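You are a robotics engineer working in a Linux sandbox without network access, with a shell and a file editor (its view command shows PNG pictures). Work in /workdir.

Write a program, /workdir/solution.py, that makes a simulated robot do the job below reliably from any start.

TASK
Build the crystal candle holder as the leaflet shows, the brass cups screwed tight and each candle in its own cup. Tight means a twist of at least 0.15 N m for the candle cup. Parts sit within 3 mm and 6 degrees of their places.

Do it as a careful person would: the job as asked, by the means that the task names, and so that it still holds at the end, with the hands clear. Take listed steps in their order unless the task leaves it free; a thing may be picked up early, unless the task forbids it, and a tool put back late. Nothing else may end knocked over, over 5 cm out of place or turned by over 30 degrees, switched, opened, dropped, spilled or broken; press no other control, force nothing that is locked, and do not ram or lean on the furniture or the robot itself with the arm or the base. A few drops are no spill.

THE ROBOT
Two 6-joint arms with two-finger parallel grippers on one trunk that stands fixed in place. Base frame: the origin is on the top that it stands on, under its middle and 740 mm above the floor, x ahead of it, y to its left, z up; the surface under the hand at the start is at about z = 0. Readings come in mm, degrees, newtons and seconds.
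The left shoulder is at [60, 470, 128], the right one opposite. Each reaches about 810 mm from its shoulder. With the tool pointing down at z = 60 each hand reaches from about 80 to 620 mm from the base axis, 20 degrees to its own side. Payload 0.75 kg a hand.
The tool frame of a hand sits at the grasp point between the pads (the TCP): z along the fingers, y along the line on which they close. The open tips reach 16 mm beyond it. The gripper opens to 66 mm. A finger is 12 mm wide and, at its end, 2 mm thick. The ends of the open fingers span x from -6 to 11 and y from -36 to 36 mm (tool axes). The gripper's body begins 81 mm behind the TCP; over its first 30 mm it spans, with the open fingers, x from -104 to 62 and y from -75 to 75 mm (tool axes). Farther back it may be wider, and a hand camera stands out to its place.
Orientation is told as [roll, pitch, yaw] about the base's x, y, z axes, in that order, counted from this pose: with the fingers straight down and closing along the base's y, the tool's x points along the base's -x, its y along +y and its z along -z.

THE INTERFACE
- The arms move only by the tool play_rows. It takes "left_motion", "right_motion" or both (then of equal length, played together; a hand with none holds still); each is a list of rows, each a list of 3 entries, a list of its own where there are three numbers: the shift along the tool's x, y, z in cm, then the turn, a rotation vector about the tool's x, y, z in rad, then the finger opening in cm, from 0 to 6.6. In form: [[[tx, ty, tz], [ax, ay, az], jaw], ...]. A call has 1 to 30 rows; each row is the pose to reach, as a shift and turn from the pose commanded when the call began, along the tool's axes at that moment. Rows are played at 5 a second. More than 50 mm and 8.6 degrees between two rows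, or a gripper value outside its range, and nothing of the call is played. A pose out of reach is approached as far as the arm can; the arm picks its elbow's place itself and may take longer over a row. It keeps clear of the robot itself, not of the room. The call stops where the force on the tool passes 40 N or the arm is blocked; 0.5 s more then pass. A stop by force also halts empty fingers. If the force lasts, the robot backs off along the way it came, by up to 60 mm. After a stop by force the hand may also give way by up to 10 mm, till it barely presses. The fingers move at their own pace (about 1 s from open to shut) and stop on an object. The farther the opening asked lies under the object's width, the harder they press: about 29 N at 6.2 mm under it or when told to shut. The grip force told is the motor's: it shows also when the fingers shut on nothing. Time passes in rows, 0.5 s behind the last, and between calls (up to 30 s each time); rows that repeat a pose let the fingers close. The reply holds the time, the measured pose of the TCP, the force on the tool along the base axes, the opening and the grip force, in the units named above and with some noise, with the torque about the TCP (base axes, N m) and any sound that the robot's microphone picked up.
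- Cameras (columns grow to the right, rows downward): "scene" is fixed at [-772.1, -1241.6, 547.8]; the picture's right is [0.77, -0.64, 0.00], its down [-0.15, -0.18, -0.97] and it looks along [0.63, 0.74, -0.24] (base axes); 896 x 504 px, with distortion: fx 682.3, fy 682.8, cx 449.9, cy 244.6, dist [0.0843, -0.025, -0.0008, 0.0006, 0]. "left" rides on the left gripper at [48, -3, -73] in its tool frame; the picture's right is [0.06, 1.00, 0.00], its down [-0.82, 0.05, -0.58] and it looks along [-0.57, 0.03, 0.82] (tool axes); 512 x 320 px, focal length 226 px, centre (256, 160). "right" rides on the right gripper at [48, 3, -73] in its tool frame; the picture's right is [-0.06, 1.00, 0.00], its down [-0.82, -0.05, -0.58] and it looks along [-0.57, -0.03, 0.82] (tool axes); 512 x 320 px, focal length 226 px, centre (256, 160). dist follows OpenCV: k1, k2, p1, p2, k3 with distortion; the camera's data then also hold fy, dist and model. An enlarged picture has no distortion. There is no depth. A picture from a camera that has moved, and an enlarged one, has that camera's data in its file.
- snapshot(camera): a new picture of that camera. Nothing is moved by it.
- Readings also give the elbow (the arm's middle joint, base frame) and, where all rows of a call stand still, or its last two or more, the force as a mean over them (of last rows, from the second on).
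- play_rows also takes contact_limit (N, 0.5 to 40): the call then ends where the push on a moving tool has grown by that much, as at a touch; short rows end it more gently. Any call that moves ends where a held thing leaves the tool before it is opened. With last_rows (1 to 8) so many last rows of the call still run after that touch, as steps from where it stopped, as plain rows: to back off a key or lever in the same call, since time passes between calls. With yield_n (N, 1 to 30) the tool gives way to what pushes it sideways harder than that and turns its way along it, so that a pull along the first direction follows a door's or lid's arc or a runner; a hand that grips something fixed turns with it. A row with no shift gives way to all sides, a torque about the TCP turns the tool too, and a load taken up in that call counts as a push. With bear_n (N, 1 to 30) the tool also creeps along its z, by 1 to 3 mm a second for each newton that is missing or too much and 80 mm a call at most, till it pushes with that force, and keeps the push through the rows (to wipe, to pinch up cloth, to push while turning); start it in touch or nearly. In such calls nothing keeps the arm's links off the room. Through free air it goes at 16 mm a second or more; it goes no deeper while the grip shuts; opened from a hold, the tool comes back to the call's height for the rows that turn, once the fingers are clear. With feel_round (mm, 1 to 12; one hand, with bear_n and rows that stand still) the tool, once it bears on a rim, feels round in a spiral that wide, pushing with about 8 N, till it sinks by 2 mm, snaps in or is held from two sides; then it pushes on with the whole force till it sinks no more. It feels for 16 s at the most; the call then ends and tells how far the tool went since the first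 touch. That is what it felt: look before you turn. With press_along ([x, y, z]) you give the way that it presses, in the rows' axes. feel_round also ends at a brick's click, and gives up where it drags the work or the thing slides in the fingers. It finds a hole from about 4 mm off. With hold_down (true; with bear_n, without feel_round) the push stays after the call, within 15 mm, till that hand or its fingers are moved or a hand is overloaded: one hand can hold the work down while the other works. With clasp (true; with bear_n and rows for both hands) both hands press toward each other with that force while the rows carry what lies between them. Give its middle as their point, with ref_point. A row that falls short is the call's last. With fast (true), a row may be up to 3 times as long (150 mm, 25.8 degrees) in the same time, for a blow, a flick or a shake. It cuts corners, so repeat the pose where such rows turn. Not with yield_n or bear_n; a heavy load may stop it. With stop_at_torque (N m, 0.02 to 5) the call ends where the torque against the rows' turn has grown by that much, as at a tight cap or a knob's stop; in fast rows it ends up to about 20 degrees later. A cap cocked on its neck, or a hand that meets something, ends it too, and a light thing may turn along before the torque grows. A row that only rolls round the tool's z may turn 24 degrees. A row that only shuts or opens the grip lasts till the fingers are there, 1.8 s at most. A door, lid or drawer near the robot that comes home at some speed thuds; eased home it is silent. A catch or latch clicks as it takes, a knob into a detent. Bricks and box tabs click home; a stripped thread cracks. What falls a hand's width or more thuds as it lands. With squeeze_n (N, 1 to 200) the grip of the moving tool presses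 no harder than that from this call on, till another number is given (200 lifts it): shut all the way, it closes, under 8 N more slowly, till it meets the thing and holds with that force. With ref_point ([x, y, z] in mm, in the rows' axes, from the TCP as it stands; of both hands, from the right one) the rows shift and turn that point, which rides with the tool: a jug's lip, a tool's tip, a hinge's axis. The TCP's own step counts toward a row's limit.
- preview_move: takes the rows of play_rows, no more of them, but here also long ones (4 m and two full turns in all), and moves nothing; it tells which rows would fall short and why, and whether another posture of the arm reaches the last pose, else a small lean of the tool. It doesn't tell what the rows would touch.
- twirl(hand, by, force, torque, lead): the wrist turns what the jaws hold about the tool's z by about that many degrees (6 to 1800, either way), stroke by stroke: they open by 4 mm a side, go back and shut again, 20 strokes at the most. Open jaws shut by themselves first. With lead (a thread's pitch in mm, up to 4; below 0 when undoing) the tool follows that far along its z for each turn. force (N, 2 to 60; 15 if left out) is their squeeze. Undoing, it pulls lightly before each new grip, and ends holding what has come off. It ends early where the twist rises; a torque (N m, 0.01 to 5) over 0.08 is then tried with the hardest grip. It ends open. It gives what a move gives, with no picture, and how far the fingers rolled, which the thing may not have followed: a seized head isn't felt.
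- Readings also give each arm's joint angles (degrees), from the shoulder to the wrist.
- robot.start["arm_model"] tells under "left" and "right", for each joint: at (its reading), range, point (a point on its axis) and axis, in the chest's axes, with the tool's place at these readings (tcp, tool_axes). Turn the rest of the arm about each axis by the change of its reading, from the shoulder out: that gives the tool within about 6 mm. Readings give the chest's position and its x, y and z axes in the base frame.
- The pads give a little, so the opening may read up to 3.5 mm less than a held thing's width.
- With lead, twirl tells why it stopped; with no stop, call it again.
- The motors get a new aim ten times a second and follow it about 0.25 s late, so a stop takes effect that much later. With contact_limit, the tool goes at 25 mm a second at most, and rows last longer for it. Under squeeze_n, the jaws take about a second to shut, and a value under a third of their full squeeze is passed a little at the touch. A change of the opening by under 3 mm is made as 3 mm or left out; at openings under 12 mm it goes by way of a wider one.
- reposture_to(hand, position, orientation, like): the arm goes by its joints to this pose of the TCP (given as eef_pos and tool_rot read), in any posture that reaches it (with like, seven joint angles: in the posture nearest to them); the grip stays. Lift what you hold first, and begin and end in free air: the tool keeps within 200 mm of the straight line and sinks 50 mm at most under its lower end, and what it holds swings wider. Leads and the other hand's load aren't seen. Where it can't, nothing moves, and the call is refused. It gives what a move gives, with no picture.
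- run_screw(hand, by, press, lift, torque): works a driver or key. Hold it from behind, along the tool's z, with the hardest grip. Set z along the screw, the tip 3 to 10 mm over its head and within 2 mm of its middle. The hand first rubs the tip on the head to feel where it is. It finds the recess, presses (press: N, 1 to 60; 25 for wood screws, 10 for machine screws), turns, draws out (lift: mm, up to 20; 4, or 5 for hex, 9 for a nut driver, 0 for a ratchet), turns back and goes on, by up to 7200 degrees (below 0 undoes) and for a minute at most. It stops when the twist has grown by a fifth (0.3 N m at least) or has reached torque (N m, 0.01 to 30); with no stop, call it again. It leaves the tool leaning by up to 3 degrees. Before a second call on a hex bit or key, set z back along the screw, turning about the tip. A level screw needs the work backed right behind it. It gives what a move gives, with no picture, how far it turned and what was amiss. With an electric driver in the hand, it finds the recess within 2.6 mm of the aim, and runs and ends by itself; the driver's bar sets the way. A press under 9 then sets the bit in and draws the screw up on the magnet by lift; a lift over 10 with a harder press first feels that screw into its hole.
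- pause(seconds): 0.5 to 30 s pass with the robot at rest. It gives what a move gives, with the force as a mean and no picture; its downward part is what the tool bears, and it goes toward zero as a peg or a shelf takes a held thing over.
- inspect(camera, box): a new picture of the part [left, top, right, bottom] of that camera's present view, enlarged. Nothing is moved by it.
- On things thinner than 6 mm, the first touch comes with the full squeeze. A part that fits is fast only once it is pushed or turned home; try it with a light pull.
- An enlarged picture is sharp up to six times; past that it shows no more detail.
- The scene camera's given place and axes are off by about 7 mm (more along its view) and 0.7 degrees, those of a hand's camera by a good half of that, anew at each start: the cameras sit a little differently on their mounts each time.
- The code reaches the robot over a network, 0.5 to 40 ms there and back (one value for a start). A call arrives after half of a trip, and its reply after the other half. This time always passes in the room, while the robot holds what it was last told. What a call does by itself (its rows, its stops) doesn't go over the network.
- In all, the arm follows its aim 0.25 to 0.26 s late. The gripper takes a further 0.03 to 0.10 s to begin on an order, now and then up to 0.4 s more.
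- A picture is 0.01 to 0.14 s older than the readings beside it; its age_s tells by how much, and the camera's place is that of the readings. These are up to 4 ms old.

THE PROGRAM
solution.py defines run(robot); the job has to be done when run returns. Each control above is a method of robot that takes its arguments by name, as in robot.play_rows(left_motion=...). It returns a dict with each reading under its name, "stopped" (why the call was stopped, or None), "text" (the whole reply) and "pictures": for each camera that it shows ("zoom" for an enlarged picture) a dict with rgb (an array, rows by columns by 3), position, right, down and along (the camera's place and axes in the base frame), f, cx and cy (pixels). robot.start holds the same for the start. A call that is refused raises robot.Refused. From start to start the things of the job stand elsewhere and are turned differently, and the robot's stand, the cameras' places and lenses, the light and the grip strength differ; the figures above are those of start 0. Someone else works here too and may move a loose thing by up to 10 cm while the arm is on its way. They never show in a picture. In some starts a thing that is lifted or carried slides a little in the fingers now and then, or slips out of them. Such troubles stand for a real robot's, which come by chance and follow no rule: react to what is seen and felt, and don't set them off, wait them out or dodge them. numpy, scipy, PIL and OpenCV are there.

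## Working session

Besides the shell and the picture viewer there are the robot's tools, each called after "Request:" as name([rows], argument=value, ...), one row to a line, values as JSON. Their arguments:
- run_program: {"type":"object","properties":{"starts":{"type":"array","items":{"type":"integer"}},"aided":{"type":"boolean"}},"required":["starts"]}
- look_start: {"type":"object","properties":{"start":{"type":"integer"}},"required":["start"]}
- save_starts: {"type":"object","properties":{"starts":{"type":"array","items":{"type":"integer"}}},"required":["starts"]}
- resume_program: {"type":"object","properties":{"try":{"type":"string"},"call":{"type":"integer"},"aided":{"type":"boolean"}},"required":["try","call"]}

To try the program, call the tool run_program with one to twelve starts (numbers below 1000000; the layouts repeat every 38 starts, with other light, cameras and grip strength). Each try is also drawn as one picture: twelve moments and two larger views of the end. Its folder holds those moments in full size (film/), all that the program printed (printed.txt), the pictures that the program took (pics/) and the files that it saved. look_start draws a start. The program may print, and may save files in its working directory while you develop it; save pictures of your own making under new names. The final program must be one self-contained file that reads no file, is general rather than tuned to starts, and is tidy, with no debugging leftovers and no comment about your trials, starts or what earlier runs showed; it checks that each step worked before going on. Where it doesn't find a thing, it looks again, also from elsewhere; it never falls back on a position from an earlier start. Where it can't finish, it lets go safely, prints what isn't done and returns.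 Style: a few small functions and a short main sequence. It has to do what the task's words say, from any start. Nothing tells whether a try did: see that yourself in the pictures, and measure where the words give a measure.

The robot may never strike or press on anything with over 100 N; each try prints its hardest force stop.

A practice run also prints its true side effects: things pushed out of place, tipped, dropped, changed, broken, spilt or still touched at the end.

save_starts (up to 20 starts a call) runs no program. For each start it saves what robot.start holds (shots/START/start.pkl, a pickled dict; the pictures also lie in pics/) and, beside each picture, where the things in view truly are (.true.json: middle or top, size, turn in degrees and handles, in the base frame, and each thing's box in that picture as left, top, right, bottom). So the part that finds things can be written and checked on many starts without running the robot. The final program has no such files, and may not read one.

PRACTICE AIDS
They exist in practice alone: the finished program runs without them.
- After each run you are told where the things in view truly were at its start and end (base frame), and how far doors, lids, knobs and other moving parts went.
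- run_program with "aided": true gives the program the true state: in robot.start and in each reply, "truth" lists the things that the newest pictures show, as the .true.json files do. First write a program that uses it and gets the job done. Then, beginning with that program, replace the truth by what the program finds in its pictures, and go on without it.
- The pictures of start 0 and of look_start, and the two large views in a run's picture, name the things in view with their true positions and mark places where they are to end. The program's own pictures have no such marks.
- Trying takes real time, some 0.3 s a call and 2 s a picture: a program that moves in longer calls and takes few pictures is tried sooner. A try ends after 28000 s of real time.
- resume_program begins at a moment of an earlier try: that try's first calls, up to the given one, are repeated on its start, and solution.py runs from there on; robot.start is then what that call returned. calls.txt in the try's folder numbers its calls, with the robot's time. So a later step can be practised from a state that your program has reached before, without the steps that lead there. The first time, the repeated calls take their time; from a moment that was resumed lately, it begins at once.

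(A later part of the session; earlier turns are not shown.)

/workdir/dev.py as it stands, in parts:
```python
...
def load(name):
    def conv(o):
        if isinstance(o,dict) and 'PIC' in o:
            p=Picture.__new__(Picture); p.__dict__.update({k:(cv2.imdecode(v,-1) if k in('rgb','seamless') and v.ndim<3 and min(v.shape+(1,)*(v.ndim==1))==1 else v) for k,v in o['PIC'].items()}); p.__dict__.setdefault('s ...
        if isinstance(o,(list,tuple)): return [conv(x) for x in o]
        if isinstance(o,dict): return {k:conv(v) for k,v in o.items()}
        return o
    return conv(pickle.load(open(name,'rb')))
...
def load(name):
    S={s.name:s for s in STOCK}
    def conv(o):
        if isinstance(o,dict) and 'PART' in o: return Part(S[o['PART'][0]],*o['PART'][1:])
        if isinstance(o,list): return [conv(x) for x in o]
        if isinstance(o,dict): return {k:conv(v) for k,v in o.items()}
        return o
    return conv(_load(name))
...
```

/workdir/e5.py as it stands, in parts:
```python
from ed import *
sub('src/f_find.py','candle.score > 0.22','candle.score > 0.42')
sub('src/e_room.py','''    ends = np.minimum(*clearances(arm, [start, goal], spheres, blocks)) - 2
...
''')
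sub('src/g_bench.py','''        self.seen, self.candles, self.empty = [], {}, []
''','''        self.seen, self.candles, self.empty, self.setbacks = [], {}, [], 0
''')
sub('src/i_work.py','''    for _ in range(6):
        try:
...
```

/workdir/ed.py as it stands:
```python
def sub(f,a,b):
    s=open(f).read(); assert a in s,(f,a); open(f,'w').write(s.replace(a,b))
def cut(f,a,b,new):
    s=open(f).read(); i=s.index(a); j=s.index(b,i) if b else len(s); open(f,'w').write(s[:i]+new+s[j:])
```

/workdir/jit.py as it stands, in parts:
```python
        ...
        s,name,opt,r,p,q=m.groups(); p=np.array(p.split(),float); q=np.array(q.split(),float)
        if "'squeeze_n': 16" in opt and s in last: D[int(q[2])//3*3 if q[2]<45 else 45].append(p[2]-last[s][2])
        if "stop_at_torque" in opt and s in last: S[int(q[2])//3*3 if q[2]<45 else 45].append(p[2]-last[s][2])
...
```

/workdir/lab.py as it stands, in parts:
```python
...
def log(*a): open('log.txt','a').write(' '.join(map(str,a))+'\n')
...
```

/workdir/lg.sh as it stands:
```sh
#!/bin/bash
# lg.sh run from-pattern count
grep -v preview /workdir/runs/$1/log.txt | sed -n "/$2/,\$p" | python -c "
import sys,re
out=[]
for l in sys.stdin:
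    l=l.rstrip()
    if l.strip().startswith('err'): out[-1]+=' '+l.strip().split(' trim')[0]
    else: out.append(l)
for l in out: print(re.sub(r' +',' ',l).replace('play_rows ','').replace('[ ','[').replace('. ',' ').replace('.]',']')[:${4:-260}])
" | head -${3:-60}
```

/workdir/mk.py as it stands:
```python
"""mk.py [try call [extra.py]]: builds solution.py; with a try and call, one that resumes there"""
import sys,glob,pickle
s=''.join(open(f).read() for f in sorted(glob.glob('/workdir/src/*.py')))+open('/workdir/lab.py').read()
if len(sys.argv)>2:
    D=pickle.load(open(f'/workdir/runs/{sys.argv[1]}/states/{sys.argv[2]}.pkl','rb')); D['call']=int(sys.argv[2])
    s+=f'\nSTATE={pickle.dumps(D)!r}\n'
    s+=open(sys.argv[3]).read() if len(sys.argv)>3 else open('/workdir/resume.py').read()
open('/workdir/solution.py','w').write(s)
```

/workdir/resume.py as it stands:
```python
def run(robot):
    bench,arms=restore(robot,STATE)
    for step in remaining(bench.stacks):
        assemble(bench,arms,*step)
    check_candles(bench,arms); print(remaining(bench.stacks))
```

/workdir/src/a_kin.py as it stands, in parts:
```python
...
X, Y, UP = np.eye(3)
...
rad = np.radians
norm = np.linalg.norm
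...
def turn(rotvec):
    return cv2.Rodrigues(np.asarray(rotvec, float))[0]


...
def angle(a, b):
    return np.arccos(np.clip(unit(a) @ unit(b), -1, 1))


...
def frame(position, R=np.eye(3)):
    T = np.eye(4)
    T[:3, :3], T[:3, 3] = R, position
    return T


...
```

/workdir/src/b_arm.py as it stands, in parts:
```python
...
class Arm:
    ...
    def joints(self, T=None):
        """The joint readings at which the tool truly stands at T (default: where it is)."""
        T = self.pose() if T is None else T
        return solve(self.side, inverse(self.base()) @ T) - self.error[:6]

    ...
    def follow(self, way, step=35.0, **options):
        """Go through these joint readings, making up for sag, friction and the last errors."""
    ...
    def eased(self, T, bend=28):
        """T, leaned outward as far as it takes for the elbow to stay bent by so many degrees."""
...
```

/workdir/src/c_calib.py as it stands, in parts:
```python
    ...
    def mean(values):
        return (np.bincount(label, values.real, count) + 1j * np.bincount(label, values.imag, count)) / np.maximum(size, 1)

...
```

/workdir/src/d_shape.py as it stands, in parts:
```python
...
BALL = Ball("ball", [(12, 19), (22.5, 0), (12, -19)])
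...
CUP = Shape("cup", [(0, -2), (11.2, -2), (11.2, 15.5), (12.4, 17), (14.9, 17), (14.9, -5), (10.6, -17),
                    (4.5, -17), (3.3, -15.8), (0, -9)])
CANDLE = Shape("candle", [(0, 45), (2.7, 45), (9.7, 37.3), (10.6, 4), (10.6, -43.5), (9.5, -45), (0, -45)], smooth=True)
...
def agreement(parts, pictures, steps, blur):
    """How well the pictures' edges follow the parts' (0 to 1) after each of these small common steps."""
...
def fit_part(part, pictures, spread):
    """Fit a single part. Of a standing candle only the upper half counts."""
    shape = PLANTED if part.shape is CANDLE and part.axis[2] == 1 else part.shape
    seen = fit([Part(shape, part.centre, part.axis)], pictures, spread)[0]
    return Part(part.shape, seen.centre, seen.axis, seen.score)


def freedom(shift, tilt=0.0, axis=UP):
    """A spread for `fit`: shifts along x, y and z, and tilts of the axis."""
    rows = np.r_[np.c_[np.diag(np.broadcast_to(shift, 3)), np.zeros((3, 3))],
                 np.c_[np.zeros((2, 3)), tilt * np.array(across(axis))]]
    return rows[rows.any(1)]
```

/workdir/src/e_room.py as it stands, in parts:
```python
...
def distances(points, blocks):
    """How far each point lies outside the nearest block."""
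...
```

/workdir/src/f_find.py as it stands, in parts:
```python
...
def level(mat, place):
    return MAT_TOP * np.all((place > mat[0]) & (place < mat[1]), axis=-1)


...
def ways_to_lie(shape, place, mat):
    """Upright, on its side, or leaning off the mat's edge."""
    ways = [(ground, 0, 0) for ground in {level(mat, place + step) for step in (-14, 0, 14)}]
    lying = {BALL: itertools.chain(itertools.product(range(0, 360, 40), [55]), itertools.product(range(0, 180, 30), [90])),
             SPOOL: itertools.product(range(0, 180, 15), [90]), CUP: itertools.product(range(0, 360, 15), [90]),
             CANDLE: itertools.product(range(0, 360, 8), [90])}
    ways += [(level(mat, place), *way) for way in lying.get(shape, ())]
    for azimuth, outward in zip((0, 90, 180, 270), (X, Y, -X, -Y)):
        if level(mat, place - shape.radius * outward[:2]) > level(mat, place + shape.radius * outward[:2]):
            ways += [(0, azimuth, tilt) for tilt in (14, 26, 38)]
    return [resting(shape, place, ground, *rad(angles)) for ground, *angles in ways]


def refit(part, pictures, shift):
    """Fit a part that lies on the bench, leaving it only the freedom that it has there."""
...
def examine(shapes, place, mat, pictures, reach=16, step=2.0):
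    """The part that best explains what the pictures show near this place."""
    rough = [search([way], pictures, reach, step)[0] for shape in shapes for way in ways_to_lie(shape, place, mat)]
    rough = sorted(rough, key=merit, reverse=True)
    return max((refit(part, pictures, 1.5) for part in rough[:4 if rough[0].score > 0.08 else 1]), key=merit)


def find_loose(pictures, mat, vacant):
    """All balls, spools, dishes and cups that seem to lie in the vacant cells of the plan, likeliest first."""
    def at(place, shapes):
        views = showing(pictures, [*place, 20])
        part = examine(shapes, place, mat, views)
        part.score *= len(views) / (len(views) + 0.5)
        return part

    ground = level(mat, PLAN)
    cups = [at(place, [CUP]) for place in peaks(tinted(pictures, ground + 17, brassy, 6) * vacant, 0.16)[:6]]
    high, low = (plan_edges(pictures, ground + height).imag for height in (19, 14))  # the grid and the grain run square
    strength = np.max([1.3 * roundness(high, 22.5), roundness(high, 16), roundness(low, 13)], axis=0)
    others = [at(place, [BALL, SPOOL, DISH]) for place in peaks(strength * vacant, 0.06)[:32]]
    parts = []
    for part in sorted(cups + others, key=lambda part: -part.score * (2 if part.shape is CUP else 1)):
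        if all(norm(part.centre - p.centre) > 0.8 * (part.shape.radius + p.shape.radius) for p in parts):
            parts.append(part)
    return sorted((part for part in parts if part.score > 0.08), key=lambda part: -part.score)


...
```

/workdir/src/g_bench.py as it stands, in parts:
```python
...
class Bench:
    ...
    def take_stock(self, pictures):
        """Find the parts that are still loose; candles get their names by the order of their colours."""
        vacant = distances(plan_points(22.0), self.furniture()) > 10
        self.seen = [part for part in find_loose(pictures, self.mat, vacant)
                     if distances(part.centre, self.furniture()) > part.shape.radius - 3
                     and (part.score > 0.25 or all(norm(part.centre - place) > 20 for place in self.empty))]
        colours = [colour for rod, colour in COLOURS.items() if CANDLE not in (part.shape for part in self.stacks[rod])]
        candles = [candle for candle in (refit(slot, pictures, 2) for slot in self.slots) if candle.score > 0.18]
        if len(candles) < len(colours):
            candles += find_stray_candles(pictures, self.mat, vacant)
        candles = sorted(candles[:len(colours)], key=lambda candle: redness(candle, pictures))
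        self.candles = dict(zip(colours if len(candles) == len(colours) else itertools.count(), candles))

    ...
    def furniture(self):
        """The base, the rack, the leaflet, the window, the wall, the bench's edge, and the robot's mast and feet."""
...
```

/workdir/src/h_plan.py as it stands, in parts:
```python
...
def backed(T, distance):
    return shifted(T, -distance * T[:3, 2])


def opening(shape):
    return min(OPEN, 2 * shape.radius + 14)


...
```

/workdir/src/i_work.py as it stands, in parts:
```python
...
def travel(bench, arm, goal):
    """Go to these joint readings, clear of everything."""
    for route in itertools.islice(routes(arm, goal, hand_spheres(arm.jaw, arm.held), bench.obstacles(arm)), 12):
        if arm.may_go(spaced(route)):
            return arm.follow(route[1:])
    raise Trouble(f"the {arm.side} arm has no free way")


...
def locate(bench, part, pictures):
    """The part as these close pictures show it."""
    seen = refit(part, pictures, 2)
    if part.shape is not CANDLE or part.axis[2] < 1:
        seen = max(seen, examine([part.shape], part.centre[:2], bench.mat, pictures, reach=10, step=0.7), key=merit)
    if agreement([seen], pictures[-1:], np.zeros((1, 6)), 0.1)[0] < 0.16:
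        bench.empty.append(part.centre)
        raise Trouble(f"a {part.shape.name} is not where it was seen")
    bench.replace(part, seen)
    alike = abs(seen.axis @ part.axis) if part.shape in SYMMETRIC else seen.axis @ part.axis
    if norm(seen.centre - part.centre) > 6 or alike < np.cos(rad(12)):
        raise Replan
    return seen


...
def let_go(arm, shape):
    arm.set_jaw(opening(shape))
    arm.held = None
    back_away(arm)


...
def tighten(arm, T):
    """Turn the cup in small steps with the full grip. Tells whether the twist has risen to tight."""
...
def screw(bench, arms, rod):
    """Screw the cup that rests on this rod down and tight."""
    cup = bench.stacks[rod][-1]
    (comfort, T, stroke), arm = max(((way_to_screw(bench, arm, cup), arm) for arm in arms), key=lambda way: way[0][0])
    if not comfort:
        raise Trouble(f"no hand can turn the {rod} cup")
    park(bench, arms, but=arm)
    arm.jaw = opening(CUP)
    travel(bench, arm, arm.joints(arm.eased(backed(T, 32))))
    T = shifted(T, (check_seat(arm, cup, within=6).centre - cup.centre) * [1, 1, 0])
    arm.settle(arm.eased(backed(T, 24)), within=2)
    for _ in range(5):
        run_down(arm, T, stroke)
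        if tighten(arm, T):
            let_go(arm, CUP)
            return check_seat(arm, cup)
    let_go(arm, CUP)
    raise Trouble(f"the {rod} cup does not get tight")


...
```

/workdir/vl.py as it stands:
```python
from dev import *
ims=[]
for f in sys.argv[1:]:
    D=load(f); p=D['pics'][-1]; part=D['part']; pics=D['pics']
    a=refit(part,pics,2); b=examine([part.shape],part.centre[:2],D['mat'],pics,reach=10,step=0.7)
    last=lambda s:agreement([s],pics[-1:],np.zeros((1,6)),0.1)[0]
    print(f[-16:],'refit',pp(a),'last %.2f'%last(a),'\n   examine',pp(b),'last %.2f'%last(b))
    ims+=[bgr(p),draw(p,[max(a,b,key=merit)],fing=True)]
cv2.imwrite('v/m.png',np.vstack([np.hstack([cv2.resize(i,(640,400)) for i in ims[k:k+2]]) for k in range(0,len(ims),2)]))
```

```bash
cd /workdir; python vl.py runs/036_start199/looks/{0163,0165}_locate.pkl; for r in runs/03[156]_*; do grep -h '^  locate ball' $r/log.txt | sed 's/.* s //; s/ moved.*//' ; done | sort -n | head -20 | tr '\n' ' '; ./lg.sh 036_start199 "STEP cup tall" 400 190 2>/dev/null | sed -n '/screw \[/,$p' | sed "s/'stop_at_torque'/T/; s/'squeeze_n'/sq/" | grep -v ' l r[0-9]* .*err' | head -50
```

```text
/0163_locate.pkl refit ball [103.17 108.46  18.9 ] tilt 0.0 ax [0. 0. 1.] s 0.15 last 0.15 
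   examine ball [100.76 111.78  18.36] tilt 0.0 ax [0. 0. 1.] s 0.16 last 0.16
/0165_locate.pkl refit ball [105.13 108.03  17.94] tilt 0.0 ax [0. 0. 1.] s 0.25 last 0.36 
   examine ball [105.13 108.03  17.94] tilt 0.0 ax [0. 0. 1.] s 0.25 last 0.36
0.16 0.22 0.22 0.23 0.25 0.25 0.25 0.26 0.26 0.26 0.27 0.27 0.27 0.27 0.27 0.27 0.27 0.28 0.28 0.28  screw [('left', np.float64(0.38), np.float64(230.0), array([-57., 38., 34., 2., 104., -115])), ('right', np.float64(0.16), np.float64(230.0), array([60., 40., 32., -0., 93., -115]))]
 #956 t1078 r r16 p[346.9 -472.5 315.1] q[-0 -15 90 0 100 -0] F[3.3 0.3 2.5] M[0.04 -0.04 0.06] w43.8 err [-0.5 -0.4 2.3]
 seat cup [352.9 22.3 212.8] ax [0 0.01 1 ] s 0.45 off [1.5 -0.66 3.29]
 #963 t1085 l {sq: 16} r1 p[350.4 22.2 220.8] q[-57 38 34 2 104 -115] F[-4.3 4.8 0.3] M[-0.09 0.01 0.01] w29.0
 #964 t1091 l {T: 0.12} r29 p[353 24.3 217.8] q[-57 38 34 2 103 115] F[-2.7 5.4 0.8] M[0 0.09 0.05] w28.7
 #965 t1092 l r1 p[354.3 22.3 218 ] q[-57 38 35 2 103 115] F[0.3 -1.2 0.7] M[0.04 0.01 0.07] w43.8
 #969 t1102 l {sq: 16} r1 p[350.6 22.5 226.6] q[-57 38 33 2 104 -115] F[-1.4 2.3 -1 ] M[0.02 0.04 -0.04] w30.2
 #970 t1111 l {T: 0.12} r29 p[352.7 24.5 226.4] q[-57 37 35 2 103 114] F[-0.2 0.8 -0.9] M[0.11 0.07 0.09] w29.6
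 #971 t1112 l r1 p[352.2 23.3 226.2] q[-57 37 35 2 103 115] F[-0.7 0.6 0.2] M[0.01 -0.01 0.04] w43.5
 #973 t1120 l {sq: 16} r1 p[350.7 22.1 223.4] q[-57 38 33 2 104 -115] F[-4.1 7.1 -0.4] M[-0.05 0.07 -0.09] w29.9
 #974 t1128 l {T: 0.12} r29 p[353.3 24.1 220.5] q[-57 38 35 2 103 114] F[-3.3 5.4 0.4] M[0.04 0.05 0.1 ] w29.3
 #975 t1129 l r1 p[353.4 23.1 220.6] q[-57 38 35 2 103 115] F[-1.6 3.4 -1.5] M[0.05 0 0.09] w43.5
 #977 t1137 l {sq: 16} r1 p[350.8 22 224.8] q[-57 38 33 2 104 -115] F[-0.7 0.1 1.4] M[0.11 0.12 -0.01] w29.9
 #978 t1146 l {T: 0.12} r29 p[353.2 23.7 223.9] q[-57 38 34 2 103 114] F[2.2 -2.9 7.5] M[0.48 0.22 0.09] w29.3
 #979 t1147 l r1 p[353.2 22.8 224 ] q[-57 38 34 2 103 115] F[-2.7 5.8 -2.7] M[0 -0.02 0.04] w43.5
 #981 t1155 l {sq: 16} r1 p[351.7 22.2 223.8] q[-57 39 32 2 104 -115] F[-4.6 6.6 -1 ] M[0.03 -0.11 -0.04] w29.9
 #982 t1163 l {T: 0.12} r29 p[352.2 22.7 221.7] q[-57 38 34 2 103 35] F[-3.4 4.5 -0.5] M[0.05 0.05 -0.13] w29.0 ['stopped in row 20 (left hand): the torque grew by the amount 
 #983 t1164 l pause {'seconds': 0.5} r0 p[352.2 22.7 221.8] q[-57 38 34 2 103 35] F[-2.3 4.9 0.4] M[0.03 0.05 -0.06] w29.0
 #984 t1164 l reposture_to r0 p[352.2 22.8 221.8] q[-57 38 34 2 103 35] F[3.8 -3.5 1.2] M[0.11 0.17 -0.02] w29.0
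 #985 t1166 l r1 p[352 22.9 223.7] q[-57 38 34 2 103 35] F[-1.4 3.1 -1.5] M[0.02 -0.03 0.02] w44.1
 #991 t1174 l {sq: 200} r1 p[352.4 23.3 225.4] q[-57 38 32 2 104 -115] F[-4.1 4.7 0.7] M[-0.01 0.07 0.03] w29.0
 #992 t1175 l r1 p[352.4 23.4 225.3] q[-57 38 33 2 104 -113] F[2.4 -3.1 6.8] M[0.36 0.53 0.22] w29.0
 #993 t1176 l r1 p[352.4 23.3 225.3] q[-57 38 33 2 104 -110] F[-0.2 -0.4 2.4] M[0.34 0.49 0.25] w29.0
 #994 t1176 l r1 p[352.4 23.3 225.3] q[-57 38 33 2 104 -107] F[3.1 -3.3 9 ] M[0.46 0.58 0.25] w29.0
 #995 t1177 l r1 p[352.4 23.5 225.2] q[-57 38 33 2 104 -104] F[3.2 -4 9.3] M[0.53 0.59 0.23] w29.0
 #996 t1178 l r1 p[352.5 23.3 225.3] q[-57 38 33 2 104 -101] F[-0.7 0.9 2 ] M[0.22 0.53 0.23] w29.0
 #997 t1179 l r1 p[352.5 23.3 225.2] q[-57 38 33 2 104 -98] F[1.7 -3.4 8.7] M[0.44 0.54 0.29] w29.0
 #998 t1180 l r1 p[353 23.7 224.8] q[-57 38 33 2 104 -97] F[-3 5.9 -2.8] M[-0.04 0.01 -0.02] w44.1
 tighten True
 #999 t1180 l r1 p[353 23.5 224.8] q[-57 38 33 2 104 -97] F[-3.9 5.8 -3.9] M[-0.03 0.03 0.03] w44.1
 seat cup [353.4 21.6 212.3] ax [0 0.01 1 ] s 0.47 off [1.96 -1.39 2.8 ]
 !! screw: the cup is not in its place
RECOVER
 #1002 t1183 l pause {'seconds': 0.5} r0 p[350.7 28 269.6] q[-57 36 29 2 106 -97] F[-1.1 0.7 -2 ] M[-0.04 -0.04 -0.04] w44.1
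 #1003 t1184 l reposture_to r0 p[350.6 27.7 269.2] q[-57 36 29 2 106 -97] F[-0.9 -0.1 -1.4] M[-0.02 -0.05 0.04] w44.1
 #1004 t1185 r pause {'seconds': 0.5} r0 p[343.8 -474.2 315.9] q[-0 -16 90 0 100 -0] F[-0.1 0.8 -0.2] M[0.03 0 -0.01] w43.8
 #1005 t1186 r reposture_to r0 p[343.4 -474.4 315.9] q[-0 -16 90 0 100 -0] F[-1 -0.7 -2.1] M[0 -0.02 0.02] w43.8
 #1010 t1195 l pause {'seconds': 0.5} r0 p[376.6 373.6 358.2] q[-2 -13 85 -25 94 -142] F[-2.3 0.5 -1.9] M[0.06 -0.01 -0.04] w44.1
 #1019 t1199 l pause {'seconds': 0.5} r0 p[235.9 139.9 303.6] q[-48 -16 101 -27 68 -133] F[2.1 -1.9 1.6] M[0.03 0.03 0.02] w44.1
 #1028 t1204 l pause {'seconds': 0.5} r0 p[309.1 401.3 356.8] q[-12 -13 79 -4 116 22] F[-2.3 0.3 -3.2] M[-0.06 -0.03 0.01] w44.1
 #1037 t1209 l pause {'seconds': 0.5} r0 p[343 357.9 328.5] q[-39 -10 86 29 104 65] F[0.2 0.4 1.1] M[-0.03 0.05 0.06] w44.1
 #1046 t1212 l pause {'seconds': 0.5} r0 p[434.6 258.6 327.6] q[-23 10 59 -13 101 78] F[-2.4 0.9 -2.1] M[0 0 0.06] w44.1
 #1055 t1216 l pause {'seconds': 0.5} r0 p[136.8 186.4 325.9] q[-64 -12 86 -15 104 64] F[2.1 -3.4 2.1] M[0.03 0.03 -0.07] w44.1
 #1064 t1220 l pause {'seconds': 0.5} r0 p[177.8 220.9 347.8] q[-67 -12 80 6 112 138] F[-1.3 2.2 -2.1] M[-0.07 0.04 0.02] w44.1
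 #1073 t1223 l pause {'seconds': 0.5} r0 p[249.2 159.8 334.9] q[-73 -15 93 29 78 144] F[1.8 -1.5 1.8] M[0 0.06 0.03] w44.1
 #1082 t1229 l pause {'seconds': 0.5} r0 p[230.4 404.7 317.2] q[-7 -30 102 -13 111 78] F[1.6 -1.3 1.6] M[0.06 -0.05 -0.04] w44.1
 #1091 t1233 l pause {'seconds': 0.5} r0 p[231 157 384.5] q[-57 -24 95 -6 65 -9] F[0.6 -3.3 2.5] M[0.07 0.03 0.08] w44.1
 #1101 t1240 r r14 p[220.7 -405.4 329.8] q[22 -34 101 1 108 -68] F[0.7 0.9 2 ] M[0.03 -0.04 -0.04] w43.8 err [-0.7 0.3 2.5]
 #1102 t1241 r pause {'seconds': 0.5} r0 p[220.6 -405.4 329.7] q[22 -34 101 1 108 -68] F[1.5 -0.3 1.7] M[0.01 -0.03 -0.07] w43.8
 #1110 t1244 r r15 p[214.1 -199.8 330.4] q[79 -20 97 -29 86 -106] F[0.4 -1.8 -2.7] M[-0.01 0.04 -0.09] w43.8 err [-0 0.3 -0.4]
```

View /workdir/v/m.png

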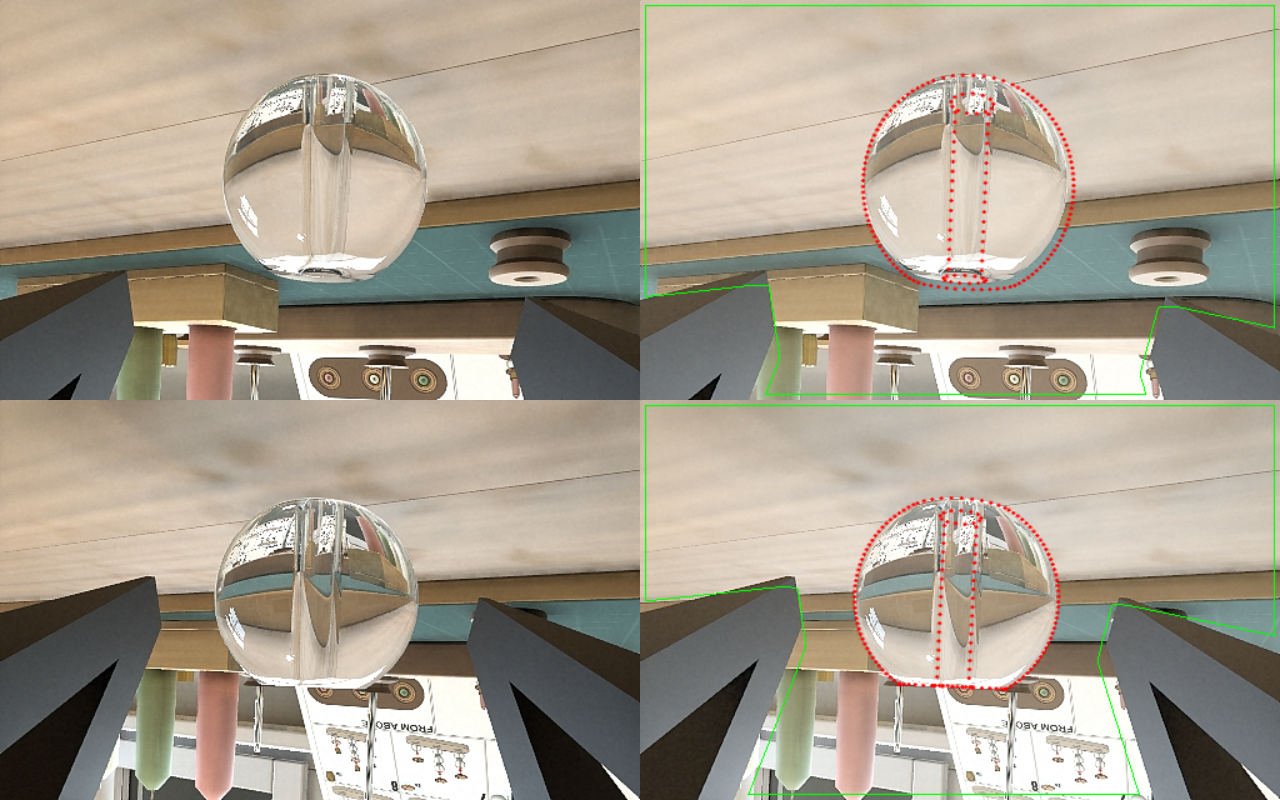

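```bash
cd /workdir; cat > tg.py <<'E'
import re,glob,sys,numpy as np
for f in sorted(sum((glob.glob(f'runs/{r}*/log.txt') for r in sys.argv[1:]),[])):
    cur=[];out=[]
    for l in open(f):
        m=re.match(r"    #\d+ t\d+ (\w) (\w+) (.*?) r(\d+) p\[(.*?)\] q\[(.*?)\] F\[(.*?)\] M\[(.*?)\]",l)
        if m:
            if "'squeeze_n': 200" in m[3]: cur=[]
            cur.append(np.array(m[8].split(),float))
        if l.startswith('  tighten'):
            c=np.array(cur[1:-1]); out.append(l.split()[1][0]+' '+' '.join('%d'%(100*x) for x in c[:,2])+' (pry %.1f)'%np.hypot(*c[:,:2].mean(0)))
    print(f[5:-8],' | '.join(out))
E
python tg.py 035 036; ./lg.sh 036_start208 "STEP cup tall" 42 170 2>/dev/null | sed -n '/in hand/,$p' | head -24
```

```text
035_start152 T 15 13 19 24 28 (pry 0.0) | T 26 26 22 18 18 7 20 31 (pry 0.0) | T 18 22 17 23 25 28 (pry 0.2)
035_start153 T 26 31 (pry 0.2) | T 25 20 27 27 26 9 24 28 (pry 0.1) | T 25 24 22 26 31 (pry 0.0)
035_start157 T 38 (pry 0.2) | T 41 (pry 0.1) | T 32 (pry 0.1) | T 21 27 28 (pry 0.2) | T 12 14 12 21 24 26 28 (pry 0.1)
035_start158 T 23 30 (pry 0.0) | T 16 20 24 24 28 (pry 0.0) | T 22 19 23 27 15 18 6 19 26 31 (pry 0.0) | T 30 (pry 0.1)
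035_start159 T 27 25 21 14 0 27 27 34 (pry 0.0) | T 19 26 20 28 (pry 0.1) | F 4 10 9 7 10 4 9 9 8 7 12 10 10 7 (pry 0.2) | T 23 20 25 27 25 30 (pry 0.2)
035_start164 T 24 27 21 26 21 18 12 5 21 32 (pry 0.0) | T 25 28 (pry 0.1) | T 24 22 28 (pry 0.2)
036_start199 T 24 24 28 (pry 0.0) | T 21 26 28 (pry 0.0) | T 22 25 25 23 23 28 (pry 0.7) | T 30 (pry 0.5)
036_start205 T 21 25 32 (pry 0.0) | T 22 26 21 18 8 20 27 28 (pry 0.1) | T 20 22 23 26 25 25 10 15 26 28 (pry 0.4)
036_start206 T 27 23 19 19 10 26 32 (pry 0.0) | T 17 23 27 28 (pry 0.2) | T 18 20 22 22 23 28 (pry 0.3)
036_start207 
036_start208 T 21 23 28 (pry 0.0) | T 23 26 22 25 28 (pry 0.0) | T 21 23 30 (pry 0.1)
036_start210 T 10 22 26 35 (pry 0.0) | T 7 20 20 23 23 26 31 (pry 0.0) | T 24 22 20 26 26 28 (pry 0.1)
 in hand cup [3.7 -0.2 10.7] ax [-0.71 -0.01 -0.7 ] s 0.41 moved [-2.1 -0.21 -1.06] [-0.05 0.34 0.05] world cup [395.8 74.7 243.3] ax [-0 -0 1] s 0.41
 #1181 t1229 r r5 p[399.8 69.1 230.5] q[49 37 46 31 63 -45] F[6.5 7.8 2.4] M[-0.09 0.03 0 ] w28.5 err [1.2 1.3 -5.3]
 #1182 t1230 r r2 p[398.7 68 233 ] q[49 37 46 31 64 -44] F[4.9 5.2 -0.2] M[-0.08 0.02 0.06] w28.5 err [0 0.2 -2.8]
 #1183 t1231 r r1 p[399.5 67.6 230.7] q[49 36 48 32 63 -45] F[5.7 7.9 1.7] M[-0.03 0.06 0 ] w28.5 err [0.9 -0.2 -0.1]
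 #1184 t1232 r r1 p[399 67 231] q[49 36 48 32 62 -45] F[0.1 0.3 -2.7] M[0.06 -0.01 0.02] w28.5 err [0.4 -0.8 0.2]
 #1185 t1232 r r1 p[398.7 66.9 233 ] q[49 36 48 32 63 -45] F[-4 -4.7 -3 ] M[0.06 -0.07 -0.01] w28.5 err [0.1 -0.9 2.2]
 #1186 t1233 r r1 p[399 67.2 233.3] q[49 36 48 32 63 -45] F[-3.4 -3.6 -1 ] M[-0.1 0.04 0.09] w28.5 err [0.4 -0.6 2.5]
 #1187 t1234 r r1 p[399.5 67.2 233.5] q[49 36 48 32 62 -45] F[-0.5 -1.9 -1.1] M[0.07 -0.04 -0.01] w28.5 err [0.9 -0.6 2.7]
 #1188 t1234 r r1 p[399.4 67.4 232.2] q[49 36 48 32 62 -45] F[1 2 1.3] M[-0.05 0.05 0.07] w28.5 err [0.8 -0.4 1.4]
 #1189 t1235 r r1 p[399.1 67.7 232.1] q[49 36 48 32 62 -45] F[-0.2 0.2 -0.2] M[-0.01 0.05 0.09] w28.5 err [0.5 -0.1 1.3]
 #1190 t1236 r r1 p[398.2 67.4 230.3] q[49 36 48 32 63 -45] F[-4.5 -4.7 -2.3] M[0.03 -0.03 -0.07] w28.5 err [-0.4 -0.4 -0.5]
 #1191 t1237 r r2 p[398.6 68.4 229.2] q[49 36 48 32 62 -45] F[2 2 0.8] M[-0.02 0.07 0.01] w28.5 err [-0 0.6 1.4]
 #1192 t1238 r r3 p[398.5 68.1 227.6] q[49 36 48 32 62 -46] F[3.3 3.4 0.5] M[-0.11 0.02 0.02] w28.8 err [-0.2 0.3 2.8]
 #1193 t1239 r r3 p[398.5 68.7 225.8] q[49 36 49 32 61 -46] F[5 5.4 5 ] M[-0.22 0.15 0.04] w28.8 err [-0.1 1 3.7]
FEEL
 #1194 t1256 r {'bear_n': 4, 'feel_round': 5, 'press_along': [0.7387989833316359, 0.0012395191624966586, 0.6739247182144211]} r1 p[398.7 68.9 225.2] q[49 35 52 35 59 -49]
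 #1195 t1257 r pause {'seconds': 0.5} r0 p[398.8 68.9 225.2] q[49 35 52 35 59 -49] F[-1.2 -3.8 9.2] M[-0.28 0.18 0.05] w28.5
 #1196 t1258 r reposture_to r0 p[398.7 68.9 225.3] q[49 35 52 35 59 -49] F[-0.6 -0.4 -1.3] M[0.01 0.02 -0.01] w28.5
 !! put: the cup does not go on
RECOVER
 #1197 t1258 l pause {'seconds': 0.5} r0 p[344.6 465.1 314.3] q[0 -15 90 -0 100 -0] F[1 -0.3 0.3] M[0.02 -0.02 0 ] w43.5
 #1198 t1259 l reposture_to r0 p[344.6 465.1 314.3] q[0 -15 90 -0 100 -0] F[-0.1 -0.2 -0.9] M[0.01 -0.04 0.06] w43.5
 #1199 t1260 r pause {'seconds': 0.5} r0 p[398.6 68.9 225.3] q[49 35 52 35 59 -49] F[0.4 0.2 -2.3] M[0.04 0.09 -0.03] w28.5
 #1200 t1261 r reposture_to r0 p[398.6 68.9 225.3] q[49 35 52 35 59 -49] F[0.2 0.8 -1.1] M[0 0.15 0.02] w28.5
```

```bash
cd /workdir; python - <<'E'
from ed import *
sub('src/i_work.py','''    if agreement([seen], pictures[-1:], np.zeros((1, 6)), 0.1)[0] < 0.16:
''','''    if fit_part(seen, pictures[-1:], freedom(1.5)).score < 0.18:
''')
sub('src/f_find.py','''        if level(mat, place - shape.radius * outward[:2]) > level(mat, place + shape.radius * outward[:2]):
''','''        if shape is not BALL and level(mat, place - shape.radius * outward[:2]) > level(mat, place + shape.radius * outward[:2]):
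''')
sub('src/g_bench.py','''        self.seen = [part for part in find_loose(pictures, self.mat, vacant)
                     if distances(part.centre, self.furniture()) > part.shape.radius - 3
                     and (part.score > 0.25 or all(norm(part.centre - place) > 20 for place in self.empty))]
''','''        self.seen = [part for part in find_loose(pictures, self.mat, vacant)
                     if distances(part.centre, self.furniture()) > part.shape.radius - 3]
        self.seen.sort(key=lambda part: -part.score * 0.6 ** sum(norm(part.centre - place) < 20 for place in self.empty))
''')
sub('src/f_find.py','''    return sorted((part for part in parts if part.score > 0.08), key=lambda part: -part.score)
''','''    return [part for part in parts if part.score > 0.08]
''')
sub('src/f_find.py','''in the vacant cells of the plan, likeliest first."""
    def at(''','''in the vacant cells of the plan."""
    def at(''')
sub('src/i_work.py','''    arm.jaw = opening(CUP)
    travel(bench, arm, arm.joints(arm.eased(backed(T, 32))))
''','''    arm.jaw, lookout = opening(CUP), arm.joints(arm.eased(backed(T, 32)))
    travel(bench, arm, lookout)
''')
sub('src/i_work.py','''        if tighten(arm, T):
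            let_go(arm, CUP)
''','''        if tighten(arm, T @ frame(0, turn(max(0, stroke / 2 - rad(15)) * UP))):
            let_go(arm, CUP)
            arm.follow([lookout])
''')
E
cat > t.py <<'E'
from dev import *
from multiprocessing import Pool
def one(f):
    D=load(f); part=D['part']; pics=D['pics']
    seen=refit(part,pics,2)
    if part.shape is not CANDLE or part.axis[2]<1: seen=max(seen,examine([part.shape],part.centre[:2],D['mat'],pics,reach=10,step=.7),key=merit)
    return fit_part(seen,pics[-1:],freedom(1.5)).score,agreement([seen],pics[-1:],np.zeros((1,6)),.1)[0],f[5:17]+' '+f[-15:-11],part.shape.name,len(pics),norm(seen.centre-part.centre),np.degrees(angle(seen.axis,UP))
R=sorted(Pool(2).map(one,sorted(glob.glob('runs/03[156]_*/looks/*locate.pkl')),8))
print(len(R))
for r in R[:42]: print('%.2f old %.2f %s %s n%d moved %.1f tilt %.0f'%r)
E
time python t.py
```

```text
701
0.03 old 0.03 031_start69/ 0192 ball n1 moved 7.2 tilt 0
0.05 old 0.03 035_start158 0415 dish n2 moved 0.0 tilt 0
0.08 old 0.07 036_start208 0188 ball n1 moved 8.5 tilt 57
0.08 old 0.06 036_start207 0754 ball n1 moved 18.6 tilt 0
0.08 old 0.05 031_start8/l 0332 ball n2 moved 0.2 tilt 0
0.09 old 0.08 035_start159 0187 ball n1 moved 10.9 tilt 0
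0.12 old 0.11 036_start199 0224 ball n1 moved 9.8 tilt 50
0.12 old 0.12 031_start14/ 0720 cup n1 moved 11.0 tilt 90
0.13 old 0.13 035_start153 1602 cup n1 moved 4.5 tilt 90
0.14 old 0.14 035_start153 1203 cup n1 moved 8.8 tilt 0
0.15 old 0.15 035_start153 1000 cup n1 moved 17.4 tilt 90
0.21 old 0.19 031_start24/ 0621 dish n1 moved 14.5 tilt 0
0.24 old 0.22 036_start207 1976 ball n1 moved 7.1 tilt 90
0.25 old 0.24 031_start117 0319 ball n1 moved 0.8 tilt 0
0.26 old 0.22 031_start117 0321 ball n2 moved 0.3 tilt 0
0.28 old 0.27 036_start206 0545 ball n2 moved 0.5 tilt 0
0.28 old 0.16 035_start157 0225 ball n2 moved 0.8 tilt 0
0.28 old 0.28 036_start205 0191 ball n1 moved 1.4 tilt 0
0.28 old 0.28 035_start152 0193 ball n1 moved 1.4 tilt 0
0.28 old 0.28 036_start207 0231 ball n2 moved 1.6 tilt 0
0.29 old 0.25 031_start80/ 0662 ball n2 moved 0.2 tilt 0
0.29 old 0.27 036_start210 0415 ball n1 moved 0.7 tilt 0
0.29 old 0.26 035_start158 0390 ball n2 moved 0.2 tilt 0
0.29 old 0.29 035_start164 0191 ball n1 moved 0.8 tilt 0
0.30 old 0.29 035_start159 0707 ball n1 moved 1.5 tilt 0
0.30 old 0.28 035_start152 0313 ball n1 moved 2.6 tilt 0
0.30 old 0.27 035_start164 0334 ball n1 moved 0.3 tilt 0
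0.30 old 0.27 031_start24/ 0589 ball n2 moved 0.8 tilt 0
0.30 old 0.25 036_start206 0543 ball n1 moved 0.8 tilt 0
0.30 old 0.29 031_start24/ 0165 ball n2 moved 0.3 tilt 0
0.31 old 0.31 035_start153 1200 cup n1 moved 9.1 tilt 90
0.31 old 0.31 035_start153 1197 cup n1 moved 11.6 tilt 27
0.31 old 0.29 036_start210 0417 ball n2 moved 0.1 tilt 0
0.32 old 0.29 036_start208 0422 ball n2 moved 0.1 tilt 0
0.32 old 0.31 035_start157 0421 ball n1 moved 1.0 tilt 0
0.32 old 0.32 036_start206 0812 ball n1 moved 0.4 tilt 0
0.32 old 0.32 031_start117 0197 ball n1 moved 0.4 tilt 0
0.32 old 0.30 036_start207 0229 ball n1 moved 1.6 tilt 0
0.32 old 0.26 031_start24/ 0397 ball n2 moved 0.2 tilt 0
0.32 old 0.33 035_start158 0388 ball n1 moved 1.1 tilt 0
0.33 old 0.31 035_start159 0741 ball n2 moved 1.2 tilt 0
0.33 old 0.35 031_start117 0433 ball n1 moved 1.7 tilt 0
real	0m52.899s
user	1m35.440s
sys	0m8.915s
```

```bash
cd /workdir; python mk.py; python -c "import solution"
```

```text
(no output)
```

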